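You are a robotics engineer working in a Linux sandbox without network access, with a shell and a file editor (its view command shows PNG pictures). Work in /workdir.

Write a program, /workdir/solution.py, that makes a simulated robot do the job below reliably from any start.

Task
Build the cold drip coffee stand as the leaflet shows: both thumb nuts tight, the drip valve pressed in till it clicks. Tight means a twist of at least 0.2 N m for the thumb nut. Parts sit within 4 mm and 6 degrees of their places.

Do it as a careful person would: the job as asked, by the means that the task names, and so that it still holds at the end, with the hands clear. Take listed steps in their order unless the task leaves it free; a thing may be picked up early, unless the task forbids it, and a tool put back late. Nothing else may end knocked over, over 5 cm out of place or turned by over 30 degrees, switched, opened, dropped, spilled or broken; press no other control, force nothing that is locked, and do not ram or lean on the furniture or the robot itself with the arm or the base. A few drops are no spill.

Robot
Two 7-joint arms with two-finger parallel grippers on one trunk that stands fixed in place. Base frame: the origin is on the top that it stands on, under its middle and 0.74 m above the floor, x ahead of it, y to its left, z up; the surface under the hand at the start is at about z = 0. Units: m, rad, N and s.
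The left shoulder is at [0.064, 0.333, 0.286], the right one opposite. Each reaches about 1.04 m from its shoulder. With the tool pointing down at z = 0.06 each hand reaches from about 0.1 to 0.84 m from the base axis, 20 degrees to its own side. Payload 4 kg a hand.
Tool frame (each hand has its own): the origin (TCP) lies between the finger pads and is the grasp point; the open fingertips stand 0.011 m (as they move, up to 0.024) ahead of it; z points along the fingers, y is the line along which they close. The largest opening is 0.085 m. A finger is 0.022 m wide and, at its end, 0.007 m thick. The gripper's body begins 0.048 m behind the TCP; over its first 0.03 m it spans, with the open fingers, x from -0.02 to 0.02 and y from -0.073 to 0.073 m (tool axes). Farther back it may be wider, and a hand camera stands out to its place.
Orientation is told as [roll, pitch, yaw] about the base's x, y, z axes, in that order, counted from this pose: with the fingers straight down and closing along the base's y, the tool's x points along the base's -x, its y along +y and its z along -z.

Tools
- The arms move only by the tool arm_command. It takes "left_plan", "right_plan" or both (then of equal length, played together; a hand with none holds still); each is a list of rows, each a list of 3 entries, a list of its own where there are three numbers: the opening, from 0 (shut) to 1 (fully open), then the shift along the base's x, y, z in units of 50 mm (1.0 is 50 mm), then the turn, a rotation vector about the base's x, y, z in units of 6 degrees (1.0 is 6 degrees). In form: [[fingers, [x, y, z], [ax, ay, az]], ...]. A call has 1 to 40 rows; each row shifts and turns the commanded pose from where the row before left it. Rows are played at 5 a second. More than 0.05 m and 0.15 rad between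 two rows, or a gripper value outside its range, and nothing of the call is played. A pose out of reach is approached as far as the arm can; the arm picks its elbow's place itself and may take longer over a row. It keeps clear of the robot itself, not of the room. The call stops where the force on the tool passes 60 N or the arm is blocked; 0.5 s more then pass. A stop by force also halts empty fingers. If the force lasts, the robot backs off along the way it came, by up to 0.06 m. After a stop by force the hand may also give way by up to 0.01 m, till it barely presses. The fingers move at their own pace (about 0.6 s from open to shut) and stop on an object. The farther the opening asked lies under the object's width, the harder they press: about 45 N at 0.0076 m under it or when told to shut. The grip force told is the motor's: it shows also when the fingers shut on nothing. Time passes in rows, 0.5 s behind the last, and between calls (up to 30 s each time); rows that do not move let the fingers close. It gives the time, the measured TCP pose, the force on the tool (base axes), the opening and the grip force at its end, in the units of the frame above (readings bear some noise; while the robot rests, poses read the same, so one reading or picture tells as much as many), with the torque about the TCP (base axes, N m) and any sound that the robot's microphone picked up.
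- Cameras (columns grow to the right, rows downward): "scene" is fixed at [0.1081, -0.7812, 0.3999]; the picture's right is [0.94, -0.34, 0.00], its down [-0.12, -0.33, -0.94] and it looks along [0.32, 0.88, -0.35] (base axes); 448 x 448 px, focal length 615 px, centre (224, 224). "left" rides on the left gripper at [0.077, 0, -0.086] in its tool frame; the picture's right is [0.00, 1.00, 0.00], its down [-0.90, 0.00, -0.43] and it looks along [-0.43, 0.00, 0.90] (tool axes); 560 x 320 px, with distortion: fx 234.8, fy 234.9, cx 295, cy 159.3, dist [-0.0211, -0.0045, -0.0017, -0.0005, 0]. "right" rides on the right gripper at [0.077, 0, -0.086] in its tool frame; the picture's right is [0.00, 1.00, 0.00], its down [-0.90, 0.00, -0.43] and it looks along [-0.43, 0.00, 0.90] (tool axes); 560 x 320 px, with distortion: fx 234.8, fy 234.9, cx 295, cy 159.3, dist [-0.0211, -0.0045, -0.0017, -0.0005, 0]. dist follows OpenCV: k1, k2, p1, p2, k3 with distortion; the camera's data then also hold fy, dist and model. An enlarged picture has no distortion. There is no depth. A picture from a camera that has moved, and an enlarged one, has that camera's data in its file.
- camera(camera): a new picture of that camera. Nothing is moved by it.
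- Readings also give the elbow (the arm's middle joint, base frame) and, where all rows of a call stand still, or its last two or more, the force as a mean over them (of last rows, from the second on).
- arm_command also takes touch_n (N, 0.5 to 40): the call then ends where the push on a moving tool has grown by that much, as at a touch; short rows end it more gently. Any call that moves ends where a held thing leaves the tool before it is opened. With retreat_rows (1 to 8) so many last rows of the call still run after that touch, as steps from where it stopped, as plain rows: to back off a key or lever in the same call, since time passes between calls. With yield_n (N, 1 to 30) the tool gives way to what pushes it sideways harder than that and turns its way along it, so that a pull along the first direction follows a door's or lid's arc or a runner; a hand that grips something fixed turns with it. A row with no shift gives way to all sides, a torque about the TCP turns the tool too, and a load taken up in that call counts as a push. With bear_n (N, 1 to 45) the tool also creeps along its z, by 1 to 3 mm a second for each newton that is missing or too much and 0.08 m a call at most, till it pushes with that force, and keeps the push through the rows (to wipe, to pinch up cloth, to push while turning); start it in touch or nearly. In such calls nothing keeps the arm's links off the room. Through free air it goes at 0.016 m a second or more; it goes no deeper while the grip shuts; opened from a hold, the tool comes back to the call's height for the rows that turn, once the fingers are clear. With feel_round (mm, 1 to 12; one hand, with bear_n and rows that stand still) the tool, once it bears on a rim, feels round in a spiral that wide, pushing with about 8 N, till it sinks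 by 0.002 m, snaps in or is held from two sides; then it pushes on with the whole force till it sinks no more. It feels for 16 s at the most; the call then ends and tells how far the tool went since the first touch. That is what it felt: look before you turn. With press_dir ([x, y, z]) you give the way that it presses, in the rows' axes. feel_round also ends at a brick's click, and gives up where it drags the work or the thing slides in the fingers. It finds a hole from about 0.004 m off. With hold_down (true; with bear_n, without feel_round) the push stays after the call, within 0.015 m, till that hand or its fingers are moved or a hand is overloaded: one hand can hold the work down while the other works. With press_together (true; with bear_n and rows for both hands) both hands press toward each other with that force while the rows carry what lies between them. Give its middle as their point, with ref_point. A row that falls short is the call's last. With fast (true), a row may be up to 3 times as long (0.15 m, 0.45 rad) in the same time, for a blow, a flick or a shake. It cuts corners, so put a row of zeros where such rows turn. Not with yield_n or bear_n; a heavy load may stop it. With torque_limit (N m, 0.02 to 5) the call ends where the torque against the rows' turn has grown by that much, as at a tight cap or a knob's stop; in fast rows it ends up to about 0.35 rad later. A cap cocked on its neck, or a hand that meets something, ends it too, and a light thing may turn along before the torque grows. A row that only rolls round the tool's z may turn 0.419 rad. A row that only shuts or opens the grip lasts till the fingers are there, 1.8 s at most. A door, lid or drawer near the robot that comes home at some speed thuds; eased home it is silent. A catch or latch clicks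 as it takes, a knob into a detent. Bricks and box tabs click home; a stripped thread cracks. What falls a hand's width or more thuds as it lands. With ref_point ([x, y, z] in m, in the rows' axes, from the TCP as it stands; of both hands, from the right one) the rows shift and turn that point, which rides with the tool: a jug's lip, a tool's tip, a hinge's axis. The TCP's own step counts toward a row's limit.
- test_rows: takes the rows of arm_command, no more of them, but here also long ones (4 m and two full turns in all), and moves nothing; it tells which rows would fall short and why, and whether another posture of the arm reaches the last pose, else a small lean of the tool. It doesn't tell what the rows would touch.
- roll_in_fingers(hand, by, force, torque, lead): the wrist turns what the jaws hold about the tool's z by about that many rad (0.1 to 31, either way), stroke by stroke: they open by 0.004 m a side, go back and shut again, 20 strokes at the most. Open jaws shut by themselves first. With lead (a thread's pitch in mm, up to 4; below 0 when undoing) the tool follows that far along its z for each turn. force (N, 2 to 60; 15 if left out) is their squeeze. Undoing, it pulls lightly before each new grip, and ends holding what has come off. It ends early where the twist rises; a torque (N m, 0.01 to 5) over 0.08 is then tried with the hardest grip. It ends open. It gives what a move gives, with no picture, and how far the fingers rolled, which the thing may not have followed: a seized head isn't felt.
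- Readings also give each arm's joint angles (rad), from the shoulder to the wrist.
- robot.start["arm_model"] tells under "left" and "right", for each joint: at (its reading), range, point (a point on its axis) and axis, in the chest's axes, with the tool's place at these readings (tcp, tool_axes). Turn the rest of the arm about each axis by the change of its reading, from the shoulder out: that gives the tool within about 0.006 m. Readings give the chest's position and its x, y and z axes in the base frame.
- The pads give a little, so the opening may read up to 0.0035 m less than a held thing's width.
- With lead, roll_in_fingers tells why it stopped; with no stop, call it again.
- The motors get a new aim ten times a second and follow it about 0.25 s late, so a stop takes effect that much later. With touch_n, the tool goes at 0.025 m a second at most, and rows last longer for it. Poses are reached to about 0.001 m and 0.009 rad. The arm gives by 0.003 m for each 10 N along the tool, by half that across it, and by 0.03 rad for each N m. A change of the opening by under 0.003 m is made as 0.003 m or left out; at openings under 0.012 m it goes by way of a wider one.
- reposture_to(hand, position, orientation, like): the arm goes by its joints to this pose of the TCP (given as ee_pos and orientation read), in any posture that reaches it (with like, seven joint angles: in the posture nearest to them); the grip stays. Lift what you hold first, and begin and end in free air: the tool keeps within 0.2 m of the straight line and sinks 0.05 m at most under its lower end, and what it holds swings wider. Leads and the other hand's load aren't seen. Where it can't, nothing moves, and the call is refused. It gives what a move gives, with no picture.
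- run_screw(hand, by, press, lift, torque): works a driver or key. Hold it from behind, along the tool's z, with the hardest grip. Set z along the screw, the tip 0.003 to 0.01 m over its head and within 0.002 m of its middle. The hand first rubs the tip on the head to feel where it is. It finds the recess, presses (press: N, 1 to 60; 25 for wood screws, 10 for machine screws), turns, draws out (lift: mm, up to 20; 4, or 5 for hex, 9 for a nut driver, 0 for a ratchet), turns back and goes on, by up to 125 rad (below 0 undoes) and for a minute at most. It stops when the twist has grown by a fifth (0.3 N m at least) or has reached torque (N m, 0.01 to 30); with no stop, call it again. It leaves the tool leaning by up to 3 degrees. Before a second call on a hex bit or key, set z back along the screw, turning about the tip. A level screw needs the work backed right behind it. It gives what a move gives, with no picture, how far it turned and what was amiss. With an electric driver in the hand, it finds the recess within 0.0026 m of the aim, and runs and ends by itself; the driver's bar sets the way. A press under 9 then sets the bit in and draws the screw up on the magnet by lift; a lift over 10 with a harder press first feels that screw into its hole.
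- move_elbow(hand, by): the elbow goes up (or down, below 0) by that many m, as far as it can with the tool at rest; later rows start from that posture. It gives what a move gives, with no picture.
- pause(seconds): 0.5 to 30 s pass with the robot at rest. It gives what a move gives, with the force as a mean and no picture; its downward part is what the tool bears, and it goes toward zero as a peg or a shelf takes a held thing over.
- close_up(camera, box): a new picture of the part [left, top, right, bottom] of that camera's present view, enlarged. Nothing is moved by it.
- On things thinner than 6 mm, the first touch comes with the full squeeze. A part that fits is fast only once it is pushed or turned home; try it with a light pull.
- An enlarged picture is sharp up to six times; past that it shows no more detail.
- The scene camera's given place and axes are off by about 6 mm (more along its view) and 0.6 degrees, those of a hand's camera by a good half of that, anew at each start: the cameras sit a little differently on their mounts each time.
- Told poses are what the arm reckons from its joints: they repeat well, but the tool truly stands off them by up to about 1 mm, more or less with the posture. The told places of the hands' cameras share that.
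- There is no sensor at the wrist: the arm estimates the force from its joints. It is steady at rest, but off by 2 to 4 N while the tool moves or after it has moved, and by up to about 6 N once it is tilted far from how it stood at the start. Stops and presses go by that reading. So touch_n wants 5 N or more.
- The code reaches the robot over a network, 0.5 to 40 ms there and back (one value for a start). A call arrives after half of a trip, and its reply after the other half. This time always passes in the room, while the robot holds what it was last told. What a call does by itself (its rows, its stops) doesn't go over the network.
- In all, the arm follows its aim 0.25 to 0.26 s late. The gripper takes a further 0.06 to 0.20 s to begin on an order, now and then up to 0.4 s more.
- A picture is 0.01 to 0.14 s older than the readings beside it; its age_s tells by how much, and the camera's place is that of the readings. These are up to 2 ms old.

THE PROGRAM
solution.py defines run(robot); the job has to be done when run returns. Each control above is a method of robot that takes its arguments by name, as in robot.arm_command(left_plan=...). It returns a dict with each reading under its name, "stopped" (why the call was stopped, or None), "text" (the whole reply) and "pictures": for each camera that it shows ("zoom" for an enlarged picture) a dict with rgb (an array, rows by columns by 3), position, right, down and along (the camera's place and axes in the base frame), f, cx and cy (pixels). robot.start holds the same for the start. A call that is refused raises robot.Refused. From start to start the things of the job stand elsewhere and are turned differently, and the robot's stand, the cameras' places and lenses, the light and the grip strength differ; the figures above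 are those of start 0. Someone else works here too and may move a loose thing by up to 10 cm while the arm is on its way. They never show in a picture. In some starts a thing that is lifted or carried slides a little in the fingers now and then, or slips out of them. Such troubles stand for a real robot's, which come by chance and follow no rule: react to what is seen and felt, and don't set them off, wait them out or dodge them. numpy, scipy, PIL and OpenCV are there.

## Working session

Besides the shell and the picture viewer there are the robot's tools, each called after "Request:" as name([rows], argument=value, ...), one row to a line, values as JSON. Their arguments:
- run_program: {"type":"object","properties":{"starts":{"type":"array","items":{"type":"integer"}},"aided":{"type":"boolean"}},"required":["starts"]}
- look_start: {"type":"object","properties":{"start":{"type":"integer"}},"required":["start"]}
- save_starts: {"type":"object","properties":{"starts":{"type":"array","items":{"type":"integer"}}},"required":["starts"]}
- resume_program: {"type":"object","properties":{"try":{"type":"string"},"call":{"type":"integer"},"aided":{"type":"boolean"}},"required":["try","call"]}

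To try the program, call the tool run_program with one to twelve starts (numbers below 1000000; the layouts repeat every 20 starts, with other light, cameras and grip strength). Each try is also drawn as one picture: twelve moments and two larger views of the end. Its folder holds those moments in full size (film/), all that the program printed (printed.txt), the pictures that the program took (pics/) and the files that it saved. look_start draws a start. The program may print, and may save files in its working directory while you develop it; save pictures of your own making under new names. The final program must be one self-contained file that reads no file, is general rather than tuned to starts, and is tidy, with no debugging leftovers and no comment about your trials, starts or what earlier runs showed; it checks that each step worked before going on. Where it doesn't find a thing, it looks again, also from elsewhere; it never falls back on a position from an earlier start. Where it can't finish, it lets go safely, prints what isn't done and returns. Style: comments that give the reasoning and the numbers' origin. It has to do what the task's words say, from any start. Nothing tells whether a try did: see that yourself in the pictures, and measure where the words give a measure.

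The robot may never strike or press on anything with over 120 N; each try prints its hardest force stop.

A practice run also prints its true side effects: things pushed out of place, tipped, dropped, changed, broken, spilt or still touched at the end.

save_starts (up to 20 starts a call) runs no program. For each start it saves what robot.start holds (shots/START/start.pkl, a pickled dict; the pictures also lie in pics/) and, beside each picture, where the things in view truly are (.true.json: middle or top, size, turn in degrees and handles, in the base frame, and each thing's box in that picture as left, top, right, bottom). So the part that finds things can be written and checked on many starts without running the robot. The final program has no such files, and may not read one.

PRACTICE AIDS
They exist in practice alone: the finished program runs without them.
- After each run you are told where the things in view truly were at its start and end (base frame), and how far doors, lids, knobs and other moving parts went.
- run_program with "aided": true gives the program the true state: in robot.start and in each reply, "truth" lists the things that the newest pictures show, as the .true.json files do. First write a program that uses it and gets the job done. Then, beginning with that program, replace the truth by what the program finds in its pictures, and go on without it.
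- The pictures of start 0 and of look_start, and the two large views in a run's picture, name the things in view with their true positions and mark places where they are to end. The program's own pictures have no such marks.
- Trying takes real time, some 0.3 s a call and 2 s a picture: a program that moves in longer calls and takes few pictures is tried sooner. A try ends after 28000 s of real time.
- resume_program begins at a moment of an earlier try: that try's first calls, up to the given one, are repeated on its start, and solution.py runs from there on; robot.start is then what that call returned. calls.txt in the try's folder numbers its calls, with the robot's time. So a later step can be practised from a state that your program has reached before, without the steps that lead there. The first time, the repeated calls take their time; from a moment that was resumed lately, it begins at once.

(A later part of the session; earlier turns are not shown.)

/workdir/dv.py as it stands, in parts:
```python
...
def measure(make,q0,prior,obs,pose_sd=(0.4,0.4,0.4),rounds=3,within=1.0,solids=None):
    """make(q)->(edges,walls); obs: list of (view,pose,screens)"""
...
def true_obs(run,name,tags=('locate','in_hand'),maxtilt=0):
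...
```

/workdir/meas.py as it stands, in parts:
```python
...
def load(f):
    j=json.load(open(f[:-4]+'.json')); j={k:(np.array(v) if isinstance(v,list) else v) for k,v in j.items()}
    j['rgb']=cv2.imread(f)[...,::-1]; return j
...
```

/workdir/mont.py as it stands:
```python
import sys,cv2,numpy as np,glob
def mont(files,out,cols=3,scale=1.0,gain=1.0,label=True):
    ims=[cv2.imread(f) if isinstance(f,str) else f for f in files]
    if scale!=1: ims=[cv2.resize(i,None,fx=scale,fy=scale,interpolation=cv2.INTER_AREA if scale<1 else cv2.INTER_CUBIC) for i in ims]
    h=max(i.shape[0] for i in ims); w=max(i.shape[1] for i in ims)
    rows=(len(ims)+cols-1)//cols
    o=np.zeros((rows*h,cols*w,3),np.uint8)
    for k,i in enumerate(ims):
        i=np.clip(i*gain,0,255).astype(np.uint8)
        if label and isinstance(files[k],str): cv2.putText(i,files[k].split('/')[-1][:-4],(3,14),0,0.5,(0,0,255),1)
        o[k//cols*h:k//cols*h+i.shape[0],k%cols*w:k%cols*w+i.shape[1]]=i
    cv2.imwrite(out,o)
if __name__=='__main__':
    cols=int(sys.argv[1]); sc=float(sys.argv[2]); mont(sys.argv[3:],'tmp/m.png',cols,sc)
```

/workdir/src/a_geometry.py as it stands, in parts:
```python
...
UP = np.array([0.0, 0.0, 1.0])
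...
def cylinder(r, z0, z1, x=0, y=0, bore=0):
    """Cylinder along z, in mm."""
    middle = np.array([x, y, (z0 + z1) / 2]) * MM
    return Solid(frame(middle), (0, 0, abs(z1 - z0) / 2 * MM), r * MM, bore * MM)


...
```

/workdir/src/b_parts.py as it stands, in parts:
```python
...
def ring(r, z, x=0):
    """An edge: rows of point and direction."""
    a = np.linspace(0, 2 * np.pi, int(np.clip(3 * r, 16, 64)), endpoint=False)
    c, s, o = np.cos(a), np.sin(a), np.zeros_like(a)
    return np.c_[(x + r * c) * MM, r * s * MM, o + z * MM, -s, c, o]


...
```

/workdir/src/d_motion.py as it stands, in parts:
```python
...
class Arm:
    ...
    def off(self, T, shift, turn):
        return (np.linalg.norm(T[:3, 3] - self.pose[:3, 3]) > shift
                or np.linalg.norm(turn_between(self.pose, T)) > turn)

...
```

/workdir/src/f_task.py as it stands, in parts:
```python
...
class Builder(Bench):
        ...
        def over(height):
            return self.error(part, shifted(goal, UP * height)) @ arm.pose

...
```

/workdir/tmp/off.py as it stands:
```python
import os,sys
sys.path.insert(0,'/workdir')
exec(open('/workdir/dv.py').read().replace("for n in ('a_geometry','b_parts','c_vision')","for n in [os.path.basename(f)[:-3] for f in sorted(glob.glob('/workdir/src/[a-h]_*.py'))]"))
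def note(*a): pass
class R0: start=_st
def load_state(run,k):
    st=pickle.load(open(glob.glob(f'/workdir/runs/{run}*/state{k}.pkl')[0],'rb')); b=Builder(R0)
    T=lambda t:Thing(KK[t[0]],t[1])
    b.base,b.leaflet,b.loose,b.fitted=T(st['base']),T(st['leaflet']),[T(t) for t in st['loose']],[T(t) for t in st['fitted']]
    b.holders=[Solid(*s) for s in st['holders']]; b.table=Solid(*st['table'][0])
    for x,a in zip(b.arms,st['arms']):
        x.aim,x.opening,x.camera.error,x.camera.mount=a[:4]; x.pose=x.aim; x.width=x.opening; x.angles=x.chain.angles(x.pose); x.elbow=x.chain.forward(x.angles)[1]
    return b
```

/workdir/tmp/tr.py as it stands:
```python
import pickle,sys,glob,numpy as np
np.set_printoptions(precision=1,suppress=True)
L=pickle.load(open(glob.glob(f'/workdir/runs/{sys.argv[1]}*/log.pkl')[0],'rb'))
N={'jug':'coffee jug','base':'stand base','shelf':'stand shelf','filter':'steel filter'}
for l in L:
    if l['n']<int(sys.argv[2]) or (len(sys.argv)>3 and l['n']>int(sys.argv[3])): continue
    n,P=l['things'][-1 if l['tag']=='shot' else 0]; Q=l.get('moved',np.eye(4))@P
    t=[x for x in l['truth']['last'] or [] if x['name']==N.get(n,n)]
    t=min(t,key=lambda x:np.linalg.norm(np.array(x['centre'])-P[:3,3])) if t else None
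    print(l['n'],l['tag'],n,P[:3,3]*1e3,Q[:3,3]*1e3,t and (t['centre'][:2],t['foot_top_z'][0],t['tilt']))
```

```bash
cd /workdir && sed -n 228,367p src/f_task.py; ls runs/022*; cat runs/022*/printed.txt; python3 tmp/tr.py 022 1; cat runs/022*/calls.txt | tail -40
```

```text
        return found

    def pick(self, move):
        arm, hold, part = move.arm, move.hold, move.part
        self.park(arm.other)
        self.travel(arm, move.pick.above, hold.opening)
        before, turn = part.pose, not part.kind.round
        if not self.locate(arm, [part], on_table(1.5 * MM, turn * DEG), on_table(10 * MM, 4 * turn * DEG)):
            raise Trouble(f"the {part.kind.name} is not where it was")
        moved = part.pose @ inverse(before)
        arm.line(moved @ move.pick.above)
        if self.lower(arm, arm.aim[2, 3] - move.pick.pose[2, 3], still=2):
            raise Trouble("the fingers met something")
        if not self.locate(arm, [part], on_table(0.7 * MM, turn * 0.5 * DEG), on_table(5 * MM, 2 * turn * DEG)):
            raise Trouble(f"the {part.kind.name} is not between the fingers")
        note("at grip", (inverse(arm.pose) @ part.pose @ inverse(before) @ move.pick.pose)[:3, 3] / MM)
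        arm.grip(0.0)
        note("grip", arm.width / MM, arm.force)
        if abs(arm.width - hold.width) > 4 * MM:
            raise Trouble(f"the fingers shut to {arm.width / MM:.0f} mm on the {part.kind.name}")
        # The pads have drawn it to their middle, and square to them.
        y = arm.pose[:3, 1]
        part.pose = shifted(part.pose, y * (y @ (arm.pose[:3, 3] - part.pose[:3, 3])))
        if not part.kind.round:
            turn = (np.arctan2(y[1], y[0]) - yaw_of(part.pose)) % np.pi - np.pi / 2
            part.pose = part.pose @ frame(rot=rot_z(turn))
        arm.load, arm.held_width = part, arm.width
        self.lift(arm, move.pick.above[2, 3])
        self.in_hand(arm)

    def error(self, part, goal):
        """The motion that would make the part stand at the goal."""
        yaw = yaw_of(part.pose)
        if not part.kind.round:
            yaw += (yaw_of(goal) - yaw + np.pi / 2) % np.pi - np.pi / 2
        return standing(*goal[:3, 3], yaw) @ inverse(part.pose)

    def step_aside(self, arm, points):
        """Moves a little, if need be, so that the held part does not hide these points from the camera."""
        outline = Outline(arm.width, apply(inverse(arm.pose), arm.load.skin()))
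        side = arm.pose[:3, 1]
        ahead = np.cross(side, UP)
        options = []
        for x, y, z in itertools.product((0, 0.03, 0.06), (0, 0.055, -0.055), (0, 0.03)):
            shift = x * ahead + y * side + z * UP
            T = shifted(arm.aim, shift)
            if arm.slack(T) > 0.03 and arm.gap(T, outline, self.solids(arm.load)) > 12 * MM:
                hiding = Thing(arm.load.kind, shifted(arm.load.pose, shift)).solids()
                seen = arm.camera.foresee(T).shows(np.vstack([points + UP * 2 * MM, points + 5 * MM * ahead]), hiding)
                options.append((seen.mean() - 2 * np.linalg.norm(shift), tuple(shift)))
        shift = np.array(max(options, default=(0, (0, 0, 0)))[1])
        note("aside", shift / MM, max(options, default=0))
        if shift.any():
            arm.line(shifted(arm.aim, shift), still=1)

    def find_mouth(self, arm, step, into, goal):
        """Looks at where the part is to go in, and corrects the goal by it."""
        rims = apply(goal @ inverse(step.place), step.rims)
        middle = rims.mean(0)
        view = arm.camera.look(np.vstack([rims + UP * 5 * MM, rims - UP * 22 * MM]), 14 * MM)
        things = [into] if into.kind is not SHELF else [into, self.base]
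        screens = solids_of(t for t in self.things() if t not in things)
        # The hand is not quite where it is told, nor quite so turned.
        usual = np.diag([0.8 * MM, 0.8 * MM, 0.4 * MM, 0.1 * DEG, 0.1 * DEG, 0.3 * DEG])
        found = track([view], things, screens, usual, on_table(5 * MM, (step.kind is SHELF) * DEG), middle)
        note("locate", into.kind.name, found, view, things, screens, arm, middle)
        if found.support < 0.45:
            raise Trouble(f"the {into.kind.name} does not show where it was")
        return motion(np.r_[apply(found.moved, middle) - middle, 0, 0, yaw_of(found.moved)], middle) @ goal

    def put(self, move, step):
        arm, hold, part = move.arm, move.hold, move.part
        into = [t for t in self.stand() if t.kind is step.into][-1]
        goal = self.base.pose @ step.place
        if into is not self.base:
            goal[:2, 3] = into.pose[:2, 3]
        entry = step.mouth - step.place[2, 3]

        def over(height):
            return self.error(part, shifted(goal, UP * height)) @ arm.pose

        self.travel(arm, move.put.above)
        self.step_aside(arm, apply(goal @ inverse(step.place), step.rims))
        goal = self.find_mouth(arm, step, into, goal)
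        self.in_hand(arm)
        arm.line(over(move.put.above[2, 3] - move.put.pose[2, 3]))
        if part.pose[2, 3] > step.mouth + 45 * MM:
            if self.lower(arm, part.pose[2, 3] - step.mouth - 25 * MM):
                raise Trouble("met something")
            self.in_hand(arm)
        arm.line(over(entry + 5 * MM), speed=0.03, still=1)
        note("shot", arm.camera.look(apply(goal @ inverse(step.place), step.rims), 20 * MM), arm, self)
        self.lower(arm, part.pose[2, 3] - goal[2, 3] + 8 * MM)
        note("seat", (part.pose[:3, 3] - goal[:3, 3]) / MM)
        self.in_hand(arm)
        if step.kind is NUT:
            self.screw(arm, part)
        elif step.kind is VALVE:
            self.lower(arm, 15 * MM, touch=35)
        elif part.pose[2, 3] > goal[2, 3] + 4.5 * MM:
            raise Trouble(f"the {part.kind.name} stops {(part.pose[2, 3] - goal[2, 3]) / MM:.0f} mm short")
        arm.load = None
        arm.grip(hold.release)
        part.pose = goal
        self.loose.remove(part)
        self.fitted.append(part)
        self.locate(arm, [part], np.eye(6)[:3] * 1 * MM, np.eye(6)[:3] * 4 * MM)
        part.pose[2, 3] = step.place[2, 3]
        self.lift(arm, move.put.above[2, 3])

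    def screw(self, arm, part):
        arm.load = None
        for _ in range(6):
            reply = arm.note(self.robot.roll_in_fingers(hand=arm.name, by=31, force=15, torque=0.3, lead=1.25))
            arm.aim = arm.pose
            note("screw", reply["text"])
            if reply["stopped"]:
                break

    def build(self, steps):
        for step in steps:
            for attempt in range(5):
                parts = [t for t in self.loose if t.kind is step.kind]
                move = self.plan(parts, self.base.pose @ step.place, True)
                note("STEP", step.kind.name, move and (move.arm.name, move.hold.tilt / DEG, move.hold.aside / MM, move.merit))
                home = move.part.pose
                try:
                    self.pick(move)
                except Trouble as trouble:
                    note("TROUBLE", trouble)
                    if move.arm.width > 3 * MM and move.arm.opening == 0:
                        self.lower(move.arm, move.arm.pose[2, 3] - move.pick.pose[2, 3])
                    move.arm.grip(move.hold.opening)
                    move.part.pose = home
                    self.lift(move.arm, move.pick.above[2, 3])
                    continue
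                self.put(move, step)
                break
            else:
                raise Trouble("gave up")
calls.txt
film
film.png
log.pkl
pics
printed.txt
solution.py
state4.pkl
state5.pkl
v001_locate.jpg
v002_locate.jpg
v003_in_hand.jpg
v004_locate.jpg
v005_in_hand.jpg
v006_in_hand.jpg
v007_shot.jpg
v008_in_hand.jpg
v009_locate.jpg
v010_locate.jpg
v011_locate.jpg
v012_in_hand.jpg
v013_locate.jpg
v014_in_hand.jpg
v015_in_hand.jpg
v016_shot.jpg
v017_in_hand.jpg
== state 4 at call 141
STEP grounds cup ('right', 0.0, 0.0, 1.0)
  short [-0.  -0.2 31.5] right_finger_force: 0.2
right_joint angles: [0.864, 0.325, -0.082, 1.131, -0.026, 1.686, -1.841]
right_elbow: [0.1508, -0.2321, 0.6853]
left joints allow a turn about the tool's z of: [4.538, -2.618]
chest position: [-0.0, -0.0, 0.2857]
chest axes: [[1.0, 0.0, 0.0], [0.0, 1.0, 0.0], [0.0, 0.0, 1.0]]
  short [  -0.88   -0.46 -101.76] 751
right_finger_force: 0.1
right_joint angles: [0.063, 0.59, 0.426, 1.225, -0.243, 1.374, -2.091]
right_elbow: [0.296, -0.321, 0.634]
right joints allow a turn about the tool's z of: [1.396, -5.934]
chest position: [-0.0, -0.0, 0.2857]
chest axes: [[1.0, 0.0, 0.0], [0.0, 1.0, 0.0], [0.0, 0.0, 1.0]]
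  #1 locate grounds cup: sup 0.79 n 191 shift [-0.29 -0.11  0.  ] turn [0. 0. 0.]
  lower 94.45 False [ -0.57  -0.66 -94.64] [-0.1  0.6  1.4]
  #2 locate grounds cup: sup 0.70 n 191 shift [-0.01  0.17  0.  ] turn [0. 0. 0.]
  at grip [-0.85  0.32 -0.19]
  grip 54.90 [0.1 0.3 1. ]
  #3 in_hand grounds cup: sup 0.72 n 152 shift [ 0.55  0.49 -0.36] turn [-0.   -0.39  0.  ]
  aside [30.   -0.09  0.  ] (np.float64(0.94), (np.float64(0.029999865000101253), np.float64(-8.999986500006076e-05), np.float64(0.0)))
  #4 locate shelf: sup 0.77 n 175 shift [-0.72  0.31 -0.  ] turn [ 0.07 -0.06  0.2 ]
  #5 in_hand grounds cup: sup 0.75 n 149 shift [-0.86 -0.3  -3.05] turn [-0.    0.23 -0.  ]
  lower 111.70 False [  -0.67    0.26 -111.61] [ 0.3 -0.6  0.7]
  #6 in_hand grounds cup: sup 0.71 n 148 shift [ 0.82  0.24 -0.67] turn [-0.  -0.2  0. ]
  lower 26.31 True [  0.11  -0.01 -22.09] [ 0.6 -0.3  2.4]
  seat [ 0.56 -0.09 -3.58]
  #8 in_hand grounds cup: sup 0.73 n 149 shift [ 0.06 -0.17 -0.06] turn [ 0.   -0.03  0.  ]
  #9 locate grounds cup: sup 0.70 n 162 shift [ 0.04 -0.29 -3.63] turn [0. 0. 0.]
== state 5 at call 167
STEP filter ('right', 0.0, 0.0, 1.0)
  #10 locate filter: sup 0.58 n 108 shift [-0.97 -0.06  0.  ] turn [0. 0. 0.]
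  lower 109.00 False [   0.21    0.2  -109.5 ] [-0.3  0.6  0.8]
  #11 locate filter: sup 0.61 n 83 shift [ 0.83 -0.33  0.  ] turn [0. 0. 0.]
  at grip [-0.64 -0.12 -0.5 ]
  grip 11.60 [0.  0.5 0.6]
  #12 in_hand filter: sup 0.74 n 57 shift [ 3.56  0.04 -5.06] turn [-0.   -2.04 -0.  ]
  aside [30.   -0.27  0.  ] (np.float64(0.9400001199940801), (np.float64(0.029998721230735634), np.float64(-0.000270415794302508), np.float64(0.0)))
  #13 locate grounds cup: sup 0.74 n 129 shift [-1.22 -0.13 -0.4 ] turn [-0.    0.01  0.  ]
  #14 in_hand filter: sup 0.77 n 57 shift [-0.16 -0.01  0.24] turn [-0.    0.07 -0.  ]
  lower 56.80 False [ -0.32  -0.56 -57.01] [ 0.6 -0.3 -0.3]
  #15 in_hand filter: sup 0.79 n 58 shift [-3.54  0.    3.  ] turn [-0.    1.7   0.01]
  lower 64.38 True [ -0.21  -0.13 -56.92] [-0.7 -0.4  1. ]
  seat [-0.11 -0.01 -0.92]
  #17 in_hand filter: sup 0.50 n 66 shift [-7.87  0.28  6.64] turn [0.   4.24 0.02]
Traceback (most recent call last):
  File "solution.py", line 1523, in run
    b.build(STEPS[k:k+1])
    ~~~~~~~^^^^^^^^^^^^^^
  File "solution.py", line 1454, in build
    self.put(move, step)
    ~~~~~~~~^^^^^^^^^^^^
  File "solution.py", line 1418, in put
    raise Trouble(f"the {part.kind.name} stops {(part.pose[2, 3] - goal[2, 3]) / MM:.0f} mm short")
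<run_path>.Trouble: the filter stops 6 mm short
1 locate grounds cup [ 588.1 -418.     0. ] [ 588.  -418.2    0. ] ([0.588, -0.418], 0.0, 0)
2 locate grounds cup [ 588.  -418.2    0. ] [ 587.9 -418.1    0. ] ([0.588, -0.418], 0.0, 0)
3 in_hand grounds cup [ 587.8 -418.1   95.4] [ 587.9 -417.4   95. ] ([0.588, -0.418], 0.095, 0)
4 locate shelf [303.5  50.2 141.3] [302.8  50.5 141.3] ([0.303, 0.051], 0.142, 0)
5 in_hand grounds cup [335.2  49.4 288.3] [334.3  49.2 285.3] ([0.333, 0.049], 0.285, 0)
6 in_hand grounds cup [302.5  50.8 177.4] [303.3  51.  176.7] ([0.302, 0.051], 0.178, 0)
7 shot grounds cup [302.2  50.5 156.8] [302.2  50.5 156.8] ([0.301, 0.05], 0.158, 1)
8 in_hand grounds cup [303.4  50.4 134.9] [303.4  50.2 134.9] ([0.302, 0.05], 0.136, 0)
9 locate grounds cup [302.8  50.5 138.5] [302.9  50.2 134.9] ([0.302, 0.05], 0.136, 0)
10 locate filter [502.7  25.2   0. ] [502.8  24.2   0. ] ([0.503, 0.024], 0.0, 0)
11 locate filter [502.8  24.2   0. ] [503.1  25.    0. ] ([0.503, 0.024], 0.0, 0)
12 in_hand filter [503.2  24.6 109.7] [503.2  28.2 104.6] ([0.503, 0.023], 0.11, 0)
13 locate grounds cup [302.9  50.2 138.5] [301.6  50.1 138.1] ([0.302, 0.05], 0.136, 0)
14 in_hand filter [337.6  48.7 283.8] [337.5  48.7 284.1] ([0.333, 0.049], 0.289, 0)
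15 in_hand filter [301.7  49.6 231.6] [298.1  49.7 234.6] ([0.297, 0.05], 0.236, 2)
16 shot filter [300.7  49.7 211.5] [300.7  49.7 211.5] ([0.3, 0.05], 0.213, 0)
17 in_hand filter [301.5  50.1 154.2] [293.7  50.6 160.8] ([0.3, 0.05], 0.156, 0)
149 317.7 s close_up
150 319.6 s arm_command
151 321.4 s arm_command
152 321.4 s close_up
153 330.2 s arm_command
154 333.0 s arm_command
155 334.2 s arm_command
156 334.2 s close_up
157 334.4 s close_up
158 335.4 s arm_command
159 340.6 s arm_command
160 340.6 s close_up
161 342.3 s arm_command
162 342.3 s close_up
163 344.1 s arm_command
164 344.2 s close_up
165 345.4 s arm_command
166 345.4 s close_up
167 347.9 s arm_command
168 357.1 s arm_command
169 359.2 s arm_command
170 359.2 s close_up
171 360.1 s arm_command
172 365.4 s arm_command
173 365.4 s close_up
174 366.8 s arm_command
175 368.7 s arm_command
176 368.8 s close_up
177 377.5 s arm_command
178 379.6 s arm_command
179 380.7 s arm_command
180 380.7 s close_up
181 380.8 s close_up
182 381.8 s arm_command
183 384.9 s arm_command
184 384.9 s close_up
185 386.5 s arm_command
186 386.5 s close_up
187 389.8 s arm_command
188 389.9 s close_up
```

```bash
cd /workdir && ls runs/022*/film runs/021*/film; tail -50 runs/021*/printed.txt; python3 - <<'E'
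import pickle,glob
for r in ('021','022'):
  L=pickle.load(open(glob.glob(f'/workdir/runs/{r}*/log.pkl')[0],'rb'))
  for l in L:
    t=[x for x in l['truth']['last'] or [] if x['name']=='coffee jug']
    print(r,l['n'],l['tag'],l['things'][0][0],t and (t[0]['centre'],t[0]['foot_top_z'],t[0]['tilt']))
E
```

```text
runs/021_start24/film:
00_0s.png
01_26s.png
02_38s.png
03_63s.png
04_87s.png
05_101s.png
06_155s.png
07_174s.png
08_210s.png
09_251s.png
10_283s.png
11_334s.png

runs/022_start24/film:
00_193s.png
01_203s.png
02_215s.png
03_240s.png
04_253s.png
05_268s.png
06_283s.png
07_299s.png
08_318s.png
09_357s.png
10_378s.png
11_390s.png
  #5 locate jug: sup 0.46 n 222 shift [-0.64 -0.36  0.  ] turn [0. 0. 0.]
  at grip [ 0.06 -0.35 -0.78]
  grip 57.60 [-1.2 -1.  -1. ]
  #6 in_hand jug: sup 0.58 n 191 shift [-1.23 -0.06 -0.19] turn [ 0.    0.18 -0.  ]
  #7 in_hand jug: sup 0.46 n 196 shift [ 3.03  0.06 -6.77] turn [-0.   -2.11  0.  ]
  #8 locate base: sup 0.70 n 133 shift [ 0.28 -0.18  0.  ] turn [0.   0.   0.11]
  lower 230.96 False [  -0.27   -0.27 -231.06] [-0.1 -0.1 -0.4]
  #9 locate base: sup 0.80 n 64 shift [-0.21  0.07  0.  ] turn [0. 0. 0.]
  lower 16.76 True [-0.36 -0.9  -9.93] [-2.3 -0.6  0. ]
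  seat -0.94 [-0.34 -0.94]
  #11 in_hand jug: sup 0.50 n 196 shift [ 0.96  0.03 -0.95] turn [-0.   -0.14  0.  ]
  #12 locate jug: sup 0.00 n 0 shift [0. 0. 0.] turn [0. 0. 0.]
== state 3 at call 120
STEP shelf ('right', 0.0, 20.0, np.float64(0.674999999999999))
  #13 locate shelf: sup 0.77 n 224 shift [0.92 0.66 0.  ] turn [0.   0.   0.15]
  lower 127.81 False [   0.34    0.28 -128.48] [0.8 0.2 0.7]
  #14 locate shelf: sup 0.75 n 166 shift [0.19 0.08 0.  ] turn [0.   0.   0.06]
  at grip [-0.46 -0.29 -0.67]
  grip 56.00 [0.9 0.4 0.7]
  #15 in_hand shelf: sup 0.73 n 151 shift [-0.07  0.07 -2.51] turn [0.   2.37 0.02]
  #16 in_hand shelf: sup 0.72 n 152 shift [-0.32  0.04  0.13] turn [-0.   -0.06 -0.  ]
  #17 locate base: sup 0.82 n 67 shift [-0.72  0.42  0.  ] turn [ 0.    0.   -0.03]
  #18 locate base: sup 0.81 n 62 shift [-0.39 -0.06  0.  ] turn [0. 0. 0.]
  lower 134.99 True [   0.25    0.19 -128.04] [-0.3 -0.7 -0.3]
  seat -0.78 [-0.03  0.33]
  #20 in_hand shelf: sup 0.67 n 152 shift [-0.01  0.02  0.03] turn [0.   0.22 0.  ]
  #21 locate shelf: sup 0.70 n 207 shift [ 0.53 -0.22 -0.34] turn [0. 0. 0.]
== state 4 at call 141
STEP grounds cup ('right', 0.0, 0.0, 1.0)
  TROUBLE the right arm has no clear way
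  lower 245.91 True [   0.95    0.49 -157.07] [ 1.4 -1.3  1.3]
STEP grounds cup ('right', 0.0, 0.0, 1.0)
  TROUBLE the right arm has no clear way
  lower 94.81 True [ 0.35 -0.01 -6.04] [-1.1 -1.1 -0.3]
STEP grounds cup ('right', 0.0, 0.0, 1.0)
  TROUBLE the right arm has no clear way
  lower 94.41 True [ 0.55 -0.01 -6.24] [1.8 0.  0.7]
STEP grounds cup ('right', 0.0, 0.0, 1.0)
  TROUBLE the right arm has no clear way
  lower 95.01 True [ 0.25  0.09 -6.04] [ 1.9 -0.5 -0.5]
STEP grounds cup ('right', 0.0, 0.0, 1.0)
  TROUBLE the right arm has no clear way
  lower 94.71 True [ 0.75  0.49 -5.94] [-0.1 -0.7  0.6]
Traceback (most recent call last):
  File "solution.py", line 1471, in run
    b.build(STEPS[k:k+1])
    ~~~~~~~^^^^^^^^^^^^^^
  File "solution.py", line 1405, in build
    raise Trouble("gave up")
<run_path>.Trouble: gave up
021 1 locate jug ([0.446, -0.214, 0.046], [0.0, 0.092], 0)
021 2 locate jug ([0.446, -0.214, 0.046], [0.0, 0.092], 0)
021 3 locate jug ([0.434, -0.231, 0.046], [0.0, 0.092], 0)
021 4 locate jug ([0.431, -0.224, 0.046], [0.0, 0.092], 0)
021 5 locate jug ([0.431, -0.224, 0.046], [0.0, 0.092], 0)
021 6 in_hand jug ([0.43, -0.224, 0.158], [0.111, 0.204], 0)
021 7 in_hand jug ([0.304, 0.051, 0.328], [0.281, 0.376], 2)
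021 8 locate base ([0.304, 0.051, 0.327], [0.28, 0.375], 3)
021 9 locate base ([0.304, 0.052, 0.096], [0.05, 0.143], 1)
021 10 shot base ([0.305, 0.052, 0.072], [0.025, 0.118], 1)
021 11 in_hand jug ([0.304, 0.051, 0.062], [0.016, 0.108], 0)
021 12 locate jug ([0.304, 0.051, 0.062], [0.016, 0.108], 0)
021 13 locate shelf ([0.304, 0.051, 0.062], [0.016, 0.108], 0)
021 14 locate shelf ([0.304, 0.051, 0.062], [0.016, 0.108], 0)
021 15 in_hand shelf ([0.304, 0.051, 0.062], [0.016, 0.108], 0)
021 16 in_hand shelf ([0.304, 0.051, 0.062], [0.016, 0.108], 0)
021 17 locate base ([0.304, 0.051, 0.062], [0.016, 0.108], 0)
021 18 locate base ([0.304, 0.051, 0.062], [0.016, 0.108], 0)
021 19 shot base ([0.304, 0.051, 0.062], [0.016, 0.108], 0)
021 20 in_hand shelf ([0.304, 0.051, 0.062], [0.016, 0.108], 0)
021 21 locate shelf ([0.304, 0.051, 0.062], [0.016, 0.108], 0)
022 1 locate grounds cup ([0.32, 0.064, 0.068], [0.022, 0.114], 0)
022 2 locate grounds cup ([0.32, 0.064, 0.068], [0.022, 0.114], 0)
022 3 in_hand grounds cup ([0.32, 0.064, 0.068], [0.022, 0.114], 0)
022 4 locate shelf ([0.32, 0.064, 0.068], [0.022, 0.114], 0)
022 5 in_hand grounds cup ([0.32, 0.064, 0.068], [0.022, 0.114], 0)
022 6 in_hand grounds cup ([0.32, 0.064, 0.068], [0.022, 0.114], 0)
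022 7 shot base ([0.32, 0.064, 0.068], [0.022, 0.114], 0)
022 8 in_hand grounds cup ([0.32, 0.064, 0.068], [0.022, 0.114], 0)
022 9 locate grounds cup ([0.32, 0.064, 0.068], [0.022, 0.114], 0)
022 10 locate filter ([0.32, 0.064, 0.068], [0.022, 0.114], 0)
022 11 locate filter ([0.32, 0.064, 0.068], [0.022, 0.114], 0)
022 12 in_hand filter ([0.32, 0.064, 0.068], [0.022, 0.114], 0)
022 13 locate grounds cup ([0.32, 0.064, 0.068], [0.022, 0.114], 0)
022 14 in_hand filter ([0.32, 0.064, 0.068], [0.022, 0.114], 0)
022 15 in_hand filter ([0.32, 0.064, 0.068], [0.022, 0.114], 0)
022 16 shot base ([0.32, 0.064, 0.068], [0.022, 0.114], 0)
022 17 in_hand filter ([0.32, 0.064, 0.068], [0.022, 0.114], 0)
```

View /workdir/runs/022_start24/film.png

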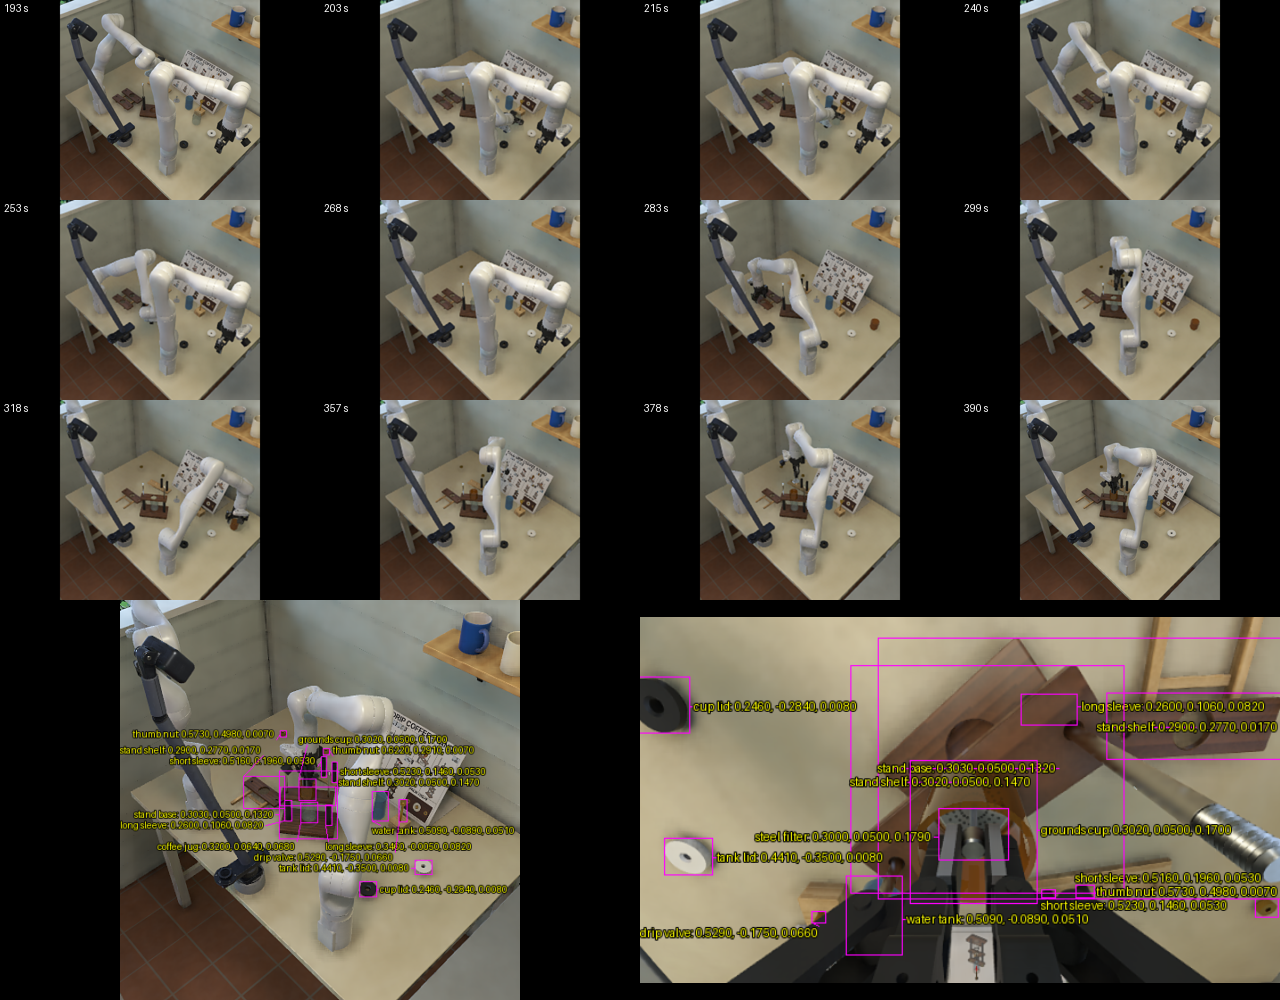

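```bash
cd /workdir && diff <(head -145 runs/021*/calls.txt) <(head -145 runs/022*/calls.txt) | head -40; ls runs/022*/pics | head -40; ls runs/021*/pics | tail -30; sed -n 95,146p runs/022*/calls.txt
```

```text
91,145c91,145
< 91 207.0 s arm_command
< 92 209.9 s arm_command
< 93 211.6 s arm_command
< 94 213.0 s arm_command
< 95 215.3 s arm_command
< 96 215.3 s close_up
< 97 220.7 s arm_command
< 98 221.6 s arm_command
< 99 223.5 s arm_command
< 100 225.9 s arm_command
< 101 225.9 s close_up
< 102 226.9 s arm_command
< 103 232.3 s arm_command
< 104 232.3 s close_up
< 105 234.1 s arm_command
< 106 236.0 s arm_command
< 107 236.0 s close_up
< 108 239.8 s arm_command
< 109 239.8 s close_up
< 110 240.0 s close_up
< 111 240.8 s arm_command
< 112 250.9 s arm_command
< 113 250.9 s close_up
< 114 252.7 s arm_command
< 115 252.8 s close_up
< 116 254.1 s arm_command
< 117 254.2 s close_up
< 118 255.4 s arm_command
< 119 259.0 s arm_command
< 120 259.0 s close_up
< 121 267.4 s arm_command
< 122 275.5 s arm_command
< 123 275.6 s close_up
< 124 276.5 s arm_command
< 125 282.5 s arm_command
< 126 282.5 s close_up
< 127 284.3 s arm_command
< 128 286.4 s arm_command
< 129 286.4 s close_up
171_zoom.json
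171_zoom.png
176_zoom.json
176_zoom.png
180_zoom.json
180_zoom.png
183_zoom.json
183_zoom.png
187_zoom.json
187_zoom.png
188_zoom.json
188_zoom.png
192_zoom.json
192_zoom.png
194_zoom.json
194_zoom.png
196_zoom.json
196_zoom.png
198_zoom.json
198_zoom.png
203_zoom.json
203_zoom.png
206_zoom.json
206_zoom.png
209_zoom.json
209_zoom.png
214_zoom.json
214_zoom.png
215_zoom.json
215_zoom.png
218_zoom.json
218_zoom.png
220_zoom.json
220_zoom.png
222_zoom.json
222_zoom.png
133_zoom.json
133_zoom.png
134_zoom.json
134_zoom.png
138_zoom.json
138_zoom.png
140_zoom.json
140_zoom.png
142_zoom.json
142_zoom.png
145_zoom.json
145_zoom.png
149_zoom.json
149_zoom.png
153_zoom.json
153_zoom.png
156_zoom.json
156_zoom.png
158_zoom.json
158_zoom.png
159_zoom.json
159_zoom.png
161_zoom.json
161_zoom.png
163_zoom.json
163_zoom.png
166_zoom.json
166_zoom.png
169_zoom.json
169_zoom.png
95 217.3 s arm_command
96 217.4 s close_up
97 221.8 s arm_command
98 222.7 s arm_command
99 224.7 s arm_command
100 227.0 s arm_command
101 227.0 s close_up
102 227.9 s arm_command
103 233.2 s arm_command
104 233.3 s close_up
105 234.7 s arm_command
106 236.7 s arm_command
107 236.7 s close_up
108 240.4 s arm_command
109 240.5 s close_up
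110 240.6 s close_up
111 241.5 s arm_command
112 251.5 s arm_command
113 251.6 s close_up
114 253.4 s arm_command
115 253.4 s close_up
116 254.7 s arm_command
117 254.8 s close_up
118 256.0 s arm_command
119 259.6 s arm_command
120 259.6 s close_up
121 268.0 s arm_command
122 276.3 s arm_command
123 276.4 s close_up
124 277.3 s arm_command
125 283.3 s arm_command
126 283.3 s close_up
127 284.8 s arm_command
128 286.9 s arm_command
129 286.9 s close_up
130 293.2 s arm_command
131 293.2 s close_up
132 293.4 s close_up
133 294.3 s arm_command
134 294.4 s close_up
135 296.0 s arm_command
136 296.0 s close_up
137 298.1 s arm_command
138 298.2 s close_up
139 299.4 s arm_command
140 301.7 s arm_command
141 301.7 s close_up
142 303.3 s arm_command
143 304.9 s arm_command
144 309.5 s arm_command
145 312.1 s arm_command
146 312.1 s close_up
```

```bash
cd /workdir && python3 - <<'E'
import pickle,numpy as np,json,glob
np.set_printoptions(precision=3,suppress=True)
for r,k in (('021',3),('021',4),('022',4),('022',5)):
    st=pickle.load(open(glob.glob(f'runs/{r}*/state{k}.pkl')[0],'rb'))
    print(r,k,st['calls'],[a[0][:3,3] for a in st['arms']])
E
sed -n 85,92p runs/021*/calls.txt; sed -n 85,92p runs/022*/calls.txt; head -30 runs/021*/printed.txt; sed -n 136,150p runs/021*/calls.txt; diff runs/021*/solution.py runs/022*/solution.py | head -120
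```

```text
021 3 120 [array([0.297, 0.046, 0.341]), array([ 0.14, -0.6 ,  0.42])]
021 4 141 [array([0.14, 0.6 , 0.42]), array([0.317, 0.033, 0.311])]
022 4 141 [array([0.14, 0.6 , 0.42]), array([0.317, 0.033, 0.311])]
022 5 167 [array([0.14, 0.6 , 0.42]), array([0.302, 0.05 , 0.354])]
85 197.0 s arm_command
86 197.0 s close_up
87 197.9 s arm_command
88 203.2 s arm_command
89 203.3 s close_up
90 205.2 s arm_command
91 207.0 s arm_command
92 209.9 s arm_command
85 197.0 s arm_command
86 197.0 s close_up
87 197.9 s arm_command
88 203.2 s arm_command
89 203.3 s close_up
90 205.2 s arm_command
91 207.2 s arm_command
92 212.3 s arm_command
== state 2 at call 84
STEP jug ('left', 50.0, 0.0, np.float64(0.7242824049500333))
  #1 locate jug: sup 0.59 n 255 shift [ 1.02 -0.39  0.  ] turn [0. 0. 0.]
  lower 111.30 False [   0.59    0.53 -111.25] [-0.9 -3.2  0.6]
  #2 locate jug: sup 0.48 n 222 shift [-0.83  0.09  0.  ] turn [0. 0. 0.]
  at grip [ 1.   -0.33 -1.12]
  grip 57.60 [-0.9 -3.   0.7]
  short [-0.29  0.07  0.55] stopped in row 7 (left hand): the held thing left the tool; the commanded pose is now the measured one
  TROUBLE the jug has slipped out of the fingers
  lower 110.75 True [ -0.1  -0.3 -47. ] [-1.6  1.3  0. ]
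STEP jug ('left', 50.0, 0.0, np.float64(0.7242824049500333))
  #3 locate jug: sup 0.18 n 279 shift [  8.79 -11.9    0.  ] turn [0. 0. 0.]
  TROUBLE the jug is not where it was
  lower 111.65 False [   0.07   -0.58 -108.85] [-1.5  0.2  2.9]
STEP jug ('left', 50.0, 0.0, np.float64(0.7242824049500333))
  #4 locate jug: sup 0.61 n 188 shift [-15.36  -7.52   0.  ] turn [0. 0. 0.]
  lower 111.30 False [  -0.     -0.02 -111.75] [-1.3 -0.7 -1.1]
  #5 locate jug: sup 0.46 n 222 shift [-0.64 -0.36  0.  ] turn [0. 0. 0.]
  at grip [ 0.06 -0.35 -0.78]
  grip 57.60 [-1.2 -1.  -1. ]
  #6 in_hand jug: sup 0.58 n 191 shift [-1.23 -0.06 -0.19] turn [ 0.    0.18 -0.  ]
  #7 in_hand jug: sup 0.46 n 196 shift [ 3.03  0.06 -6.77] turn [-0.   -2.11  0.  ]
  #8 locate base: sup 0.70 n 133 shift [ 0.28 -0.18  0.  ] turn [0.   0.   0.11]
  lower 230.96 False [  -0.27   -0.27 -231.06] [-0.1 -0.1 -0.4]
  #9 locate base: sup 0.80 n 64 shift [-0.21  0.07  0.  ] turn [0. 0. 0.]
  lower 16.76 True [-0.36 -0.9  -9.93] [-2.3 -0.6  0. ]
  seat -0.94 [-0.34 -0.94]
  #11 in_hand jug: sup 0.50 n 196 shift [ 0.96  0.03 -0.95] turn [-0.   -0.14  0.  ]
  #12 locate jug: sup 0.00 n 0 shift [0. 0. 0.] turn [0. 0. 0.]
== state 3 at call 120
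136 295.5 s close_up
137 301.7 s arm_command
138 301.7 s close_up
139 303.1 s arm_command
140 305.4 s arm_command
141 305.5 s close_up
142 314.3 s arm_command
143 315.4 s arm_command
144 316.4 s arm_command
145 318.8 s arm_command
146 319.8 s arm_command
147 320.7 s arm_command
148 323.1 s arm_command
149 324.1 s arm_command
150 325.0 s arm_command
353c353
< PLATE_TOP, RECESS_FLOOR = 22, 18
---
> PLATE_TOP, RECESS_FLOOR = 22, 16
691a692,695
>     def foresee(self, T):
>         """The view as it would be from this pose of the tool, for telling what would be hidden."""
>         return View(self.picture, T @ self.mount @ self.error, self.arm.hand_screens(T))
> 
877a882,885
>     def hand_screens(self, T):
>         hand = finger_solids(self.width) + [s for s in hand_solids(self.width) if s.high[2] > -0.07]
>         return [s.moved(T) for s in hand]
> 
880,881c888
<         hand = finger_solids(self.width) + [s for s in hand_solids(self.width) if s.high[2] > -0.07]
<         return [s.moved(self.pose) for s in hand] + self.solids()[:3] + self.other.solids() + ROOM[-3:]
---
>         return self.hand_screens(self.pose) + self.solids()[:3] + self.other.solids() + ROOM[-3:]
946,947c953,954
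<     def rise(self, T, height):
<         """Joint angles on the way straight up from T, giving way where a joint would end."""
---
>     def rise(self, T, height, inward):
>         """Joint angles on the way up from T and in toward the shoulder, giving way where a joint would end."""
952,954c959,961
<         lift = max(height - T[2, 3], 0.0)
<         way = np.array([self.chain.angles(shifted(T, UP * z))
<                         for z in np.linspace(0, lift, int(np.ceil(lift / 0.02)) + 1)])
---
>         shift = UP * (height - T[2, 3]) + inward * unit((self.chain.shoulder - T[:3, 3]) * [1, 1, 0])
>         way = np.array([self.chain.angles(shifted(T, k * shift))
>                         for k in np.linspace(0, 1, int(np.ceil(np.linalg.norm(shift) / 0.02)) + 1)])
959c966
<         ends = [self.gap(T, outline, solids) for T in (self.aim, goal)]
---
>         ends = self.aim, goal
961,965c968,983
<         lows = self.aim[2, 3], goal[2, 3]
<         levels = [0.0, 0.22, 0.28, 0.34, 0.40, 0.46, 0.52]
<         heights = {(max(a, lows[0]), max(b, lows[1])) for a in levels for b in levels}
<         for up, down in sorted(heights, key=sum):
<             out, back = self.rise(self.aim, up), self.rise(goal, down)[::-1]
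---
> 
>         def clear(way, near, need):
>             return all(self.gap(self.chain.forward(a)[0], outline, near, need + MM) >= need for a in way)
> 
>         @functools.cache
>         def leg(end, height, inward):
>             way = self.rise(ends[end], height, inward)
>             need = np.clip(self.gap(ends[end], outline, solids) - 2 * MM, -MM / 2, 0.01)
>             return way if clear(way[1:], solids, need) else None
> 
>         tops = [{(max(z, T[2, 3]), inward) for z in (0, *np.arange(0.22, 0.55, 0.06)) for inward in (0, 0.12)}
>                 for T in ends]
>         for up, down in sorted(itertools.product(*tops), key=lambda pair: np.sum(pair)):
>             out, back = leg(0, *up), leg(1, *down)
>             if out is None or back is None:
>                 continue
968,975c986,989
<             change = back[0] - out[-1]
<             count = int(np.abs(change * [0.6, 0.7, 0, 0.6, 0.4, 0.4, 0.15]).sum() / 0.015) + 2
<             across = np.linspace(out[-1], back[0], count + 1)[1:-1]
<             legs = [(across, aloft, 0.02), (out[1:], solids, min(0.01, ends[0] - 2 * MM)),
<                     (back, solids, min(0.01, ends[1] - 2 * MM))]
<             if all(self.gap(self.chain.forward(a)[0], outline, near, max(need, 0) + MM) >= need
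<                    for leg, near, need in legs for a in leg):
<                 return [[self.chain.forward(a)[0] for a in leg] for leg in (out, across, back)]
---
>             change = np.abs(back[-1] - out[-1]) @ [0.6, 0.7, 0, 0.6, 0.4, 0.4, 0.15]
>             across = np.linspace(out[-1], back[-1], int(change / 0.015) + 3)[1:-1]
>             if clear(across[::6], aloft, 0.02) and clear(across, aloft, 0.02):
>                 return [[self.chain.forward(a)[0] for a in way] for way in (out, across, back[::-1])]
1200c1214,1217
<     """A part's place: `x` along the base, its underside at `z`; it enters `into` at the height `mouth`."""
---
>     """A part's place, in mm: `x` along the base and its underside at `z`.
> 
>     It goes into, or over, a rim of this radius that a part of the kind `into` has at the height `mouth`.
>     """
1202c1219
<     def __init__(self, kind, x, z, into, mouth):
---
>     def __init__(self, kind, x, z, into, mouth, radius):
1204a1222
>         self.rims = np.vstack([ring(radius, mouth, at)[:, :3] for at in (RODS if kind is SHELF else [x])])
1211,1222c1229,1242
< STEPS = [*(Step(LONG, x, PLATE_TOP, BASE, ROD_TOP) for x in RODS),
<          Step(JUG, 0, RECESS_FLOOR, BASE, PLATE_TOP),
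<          Step(SHELF, 0, LOWER - 10, BASE, ROD_TOP),
<          Step(CUP, 0, LOWER - FOOT, SHELF, LOWER),
<          Step(FILTER, 0, LOWER - FOOT + 17, CUP, LOWER - FOOT + 68),
<          Step(CUP_LID, 0, LOWER - FOOT + 68 - 7, CUP, LOWER - FOOT + 68),
<          *(Step(SHORT, x, LOWER, BASE, ROD_TOP) for x in RODS),
<          Step(SHELF, 0, UPPER - 10, BASE, ROD_TOP),
<          *(Step(NUT, x, UPPER, BASE, ROD_TOP) for x in RODS),
<          Step(TANK, 0, UPPER - FOOT, SHELF, UPPER),
<          Step(TANK_LID, 0, UPPER - FOOT + 101 - 7, TANK, UPPER - FOOT + 101),
<          Step(VALVE, 0, UPPER - FOOT + 101 + 8 - 108, TANK_LID, UPPER - FOOT + 101 + 8)]
---
> CUP_TOP, TANK_TOP = LOWER - FOOT + 68, UPPER - FOOT + 101
> 
> STEPS = [*(Step(LONG, x, PLATE_TOP, BASE, ROD_TOP, 4) for x in RODS),
>          Step(JUG, 0, RECESS_FLOOR, BASE, PLATE_TOP, 31),
>          Step(SHELF, 0, LOWER - 10, BASE, ROD_TOP, 4),
>          Step(CUP, 0, LOWER - FOOT, SHELF, LOWER, 21.5),
>          Step(FILTER, 0, LOWER - FOOT + 17, CUP, CUP_TOP, 25),
>          Step(CUP_LID, 0, CUP_TOP - 7, CUP, CUP_TOP, 25),
>          *(Step(SHORT, x, LOWER, BASE, ROD_TOP, 4) for x in RODS),
>          Step(SHELF, 0, UPPER - 10, BASE, ROD_TOP, 4),
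>          *(Step(NUT, x, UPPER, BASE, ROD_TOP, 4) for x in RODS),
>          Step(TANK, 0, UPPER - FOOT, SHELF, UPPER, 21.5),
>          Step(TANK_LID, 0, TANK_TOP - 7, TANK, TANK_TOP, 25),
>          Step(VALVE, 0, TANK_TOP + 8 - 108, TANK_LID, TANK_TOP + 8, 8)]
1334a1355,1387
>     def step_aside(self, arm, points):
>         """Moves a little, if need be, so that the held part does not hide these points from the camera."""
>         outline = Outline(arm.width, apply(inverse(arm.pose), arm.load.skin()))
>         side = arm.pose[:3, 1]
```

```bash
cd /workdir && python3 mont.py 2 0.55 runs/022*/v010_locate.jpg runs/022*/v011_locate.jpg runs/022*/v012_in_hand.jpg runs/022*/v015_in_hand.jpg runs/022*/v016_shot.jpg runs/022*/v017_in_hand.jpg
```

```text
(no output)
```

View /workdir/tmp/m.png

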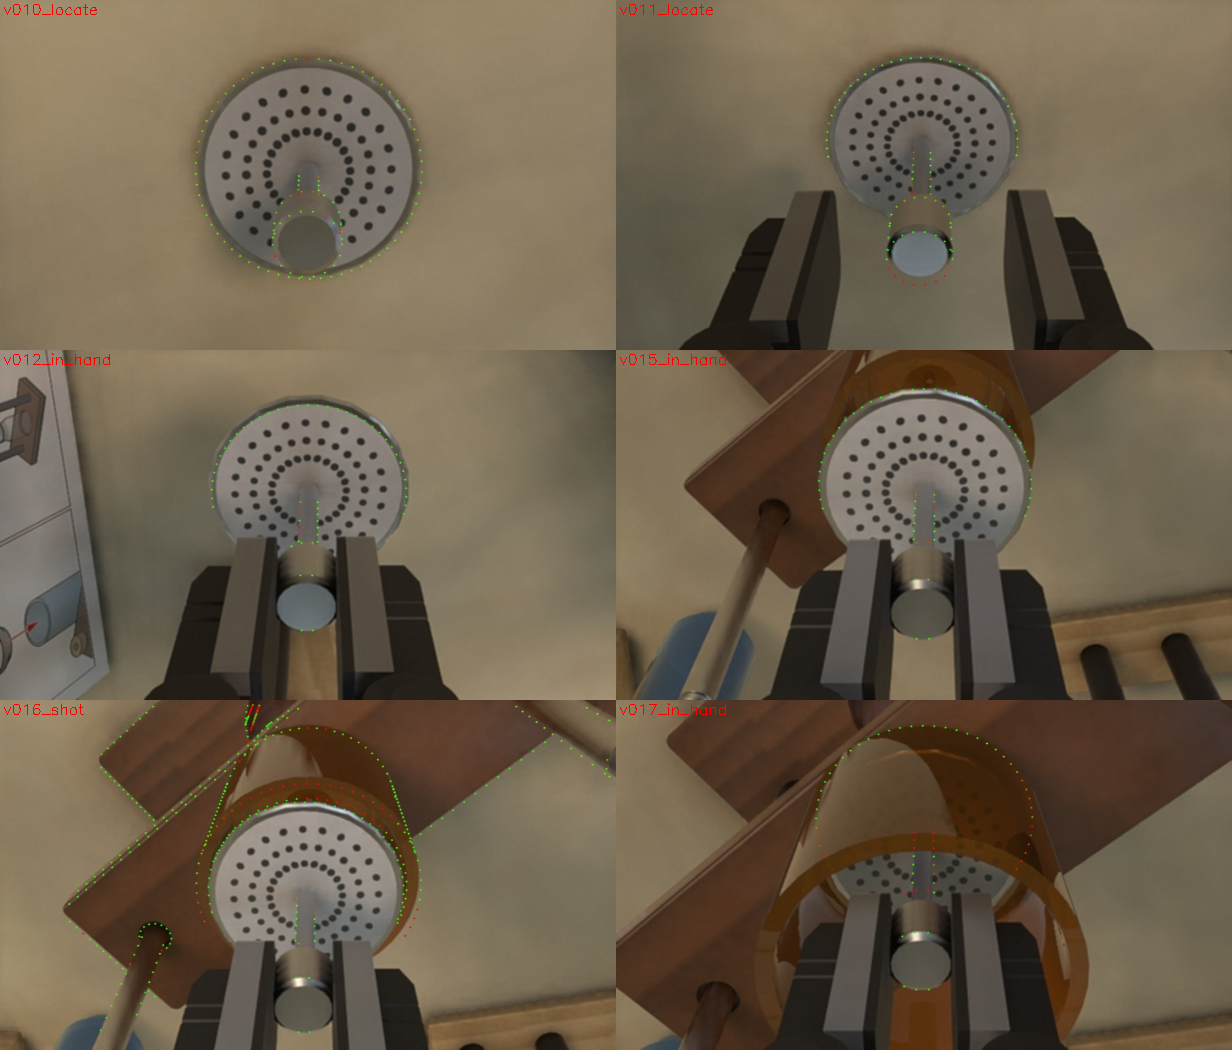

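```bash
cd /workdir && cat > tmp/m_filter.py <<'E'
exec(open('/workdir/tmp/off.py').read())
obs=true_obs('022','filter',tags=('locate','in_hand'))
print([o[0].n for o in obs],[o[1][:3,3]*1e3 for o in obs])
obs=obs[:4]
def make(q):
    return [ring(q[0],q[1]),ring(q[2],q[3]),ring(q[4],q[5]),ring(q[6],q[7])],[(q[8],4,q[8],30,0),(q[6],q[7],q[6],q[9],0)]
q0=[22.8,1.5,21.3,3,4.9,45,6,34,2,43.5]
sol=[cylinder(22.5,0,1.5),cylinder(2,2,34),cylinder(6,34,43.5),cylinder(4.8,43.5,45)]
q,P=measure(make,q0,[.5,1,.5,1,.4,1,.3,1,.3,.5],[(v,p,[]) for v,p,s in obs],pose_sd=(.6,.6,.5),rounds=4,within=0.7,solids=sol)
ims=[over(o[0],make(q)[0],p,k=2,half=(150,150),centre=p[:3,3]+UP*0.018) for o,p in zip(obs,P)]
cv2.imwrite('tmp/m.png',np.vstack([np.hstack(ims[:2]),np.hstack(ims[2:4])]))
E
python3 tmp/m_filter.py
```

```text
[('022_start24', 10), ('022_start24', 11), ('022_start24', 12), ('022_start24', 14), ('022_start24', 17)] [array([503.,  24.,   0.]), array([503.,  24.,   0.]), array([503.,  23., 110.]), array([333.,  49., 289.]), array([300.,  50., 156.])]
q [22.293  2.381 20.987  1.985  4.985 44.757  5.863 33.534  1.951 43.5  ] 
err [0.091 0.479 0.081 0.476 0.062 0.342 0.078 0.419 0.056 0.5  ] 
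clear per edge [0.752 0.845 0.81  0.582 0.472 0.589 0.689 0.734] 
off mean [-0.079  0.024 -0.053] sd [0.138 0.194 0.078]
```

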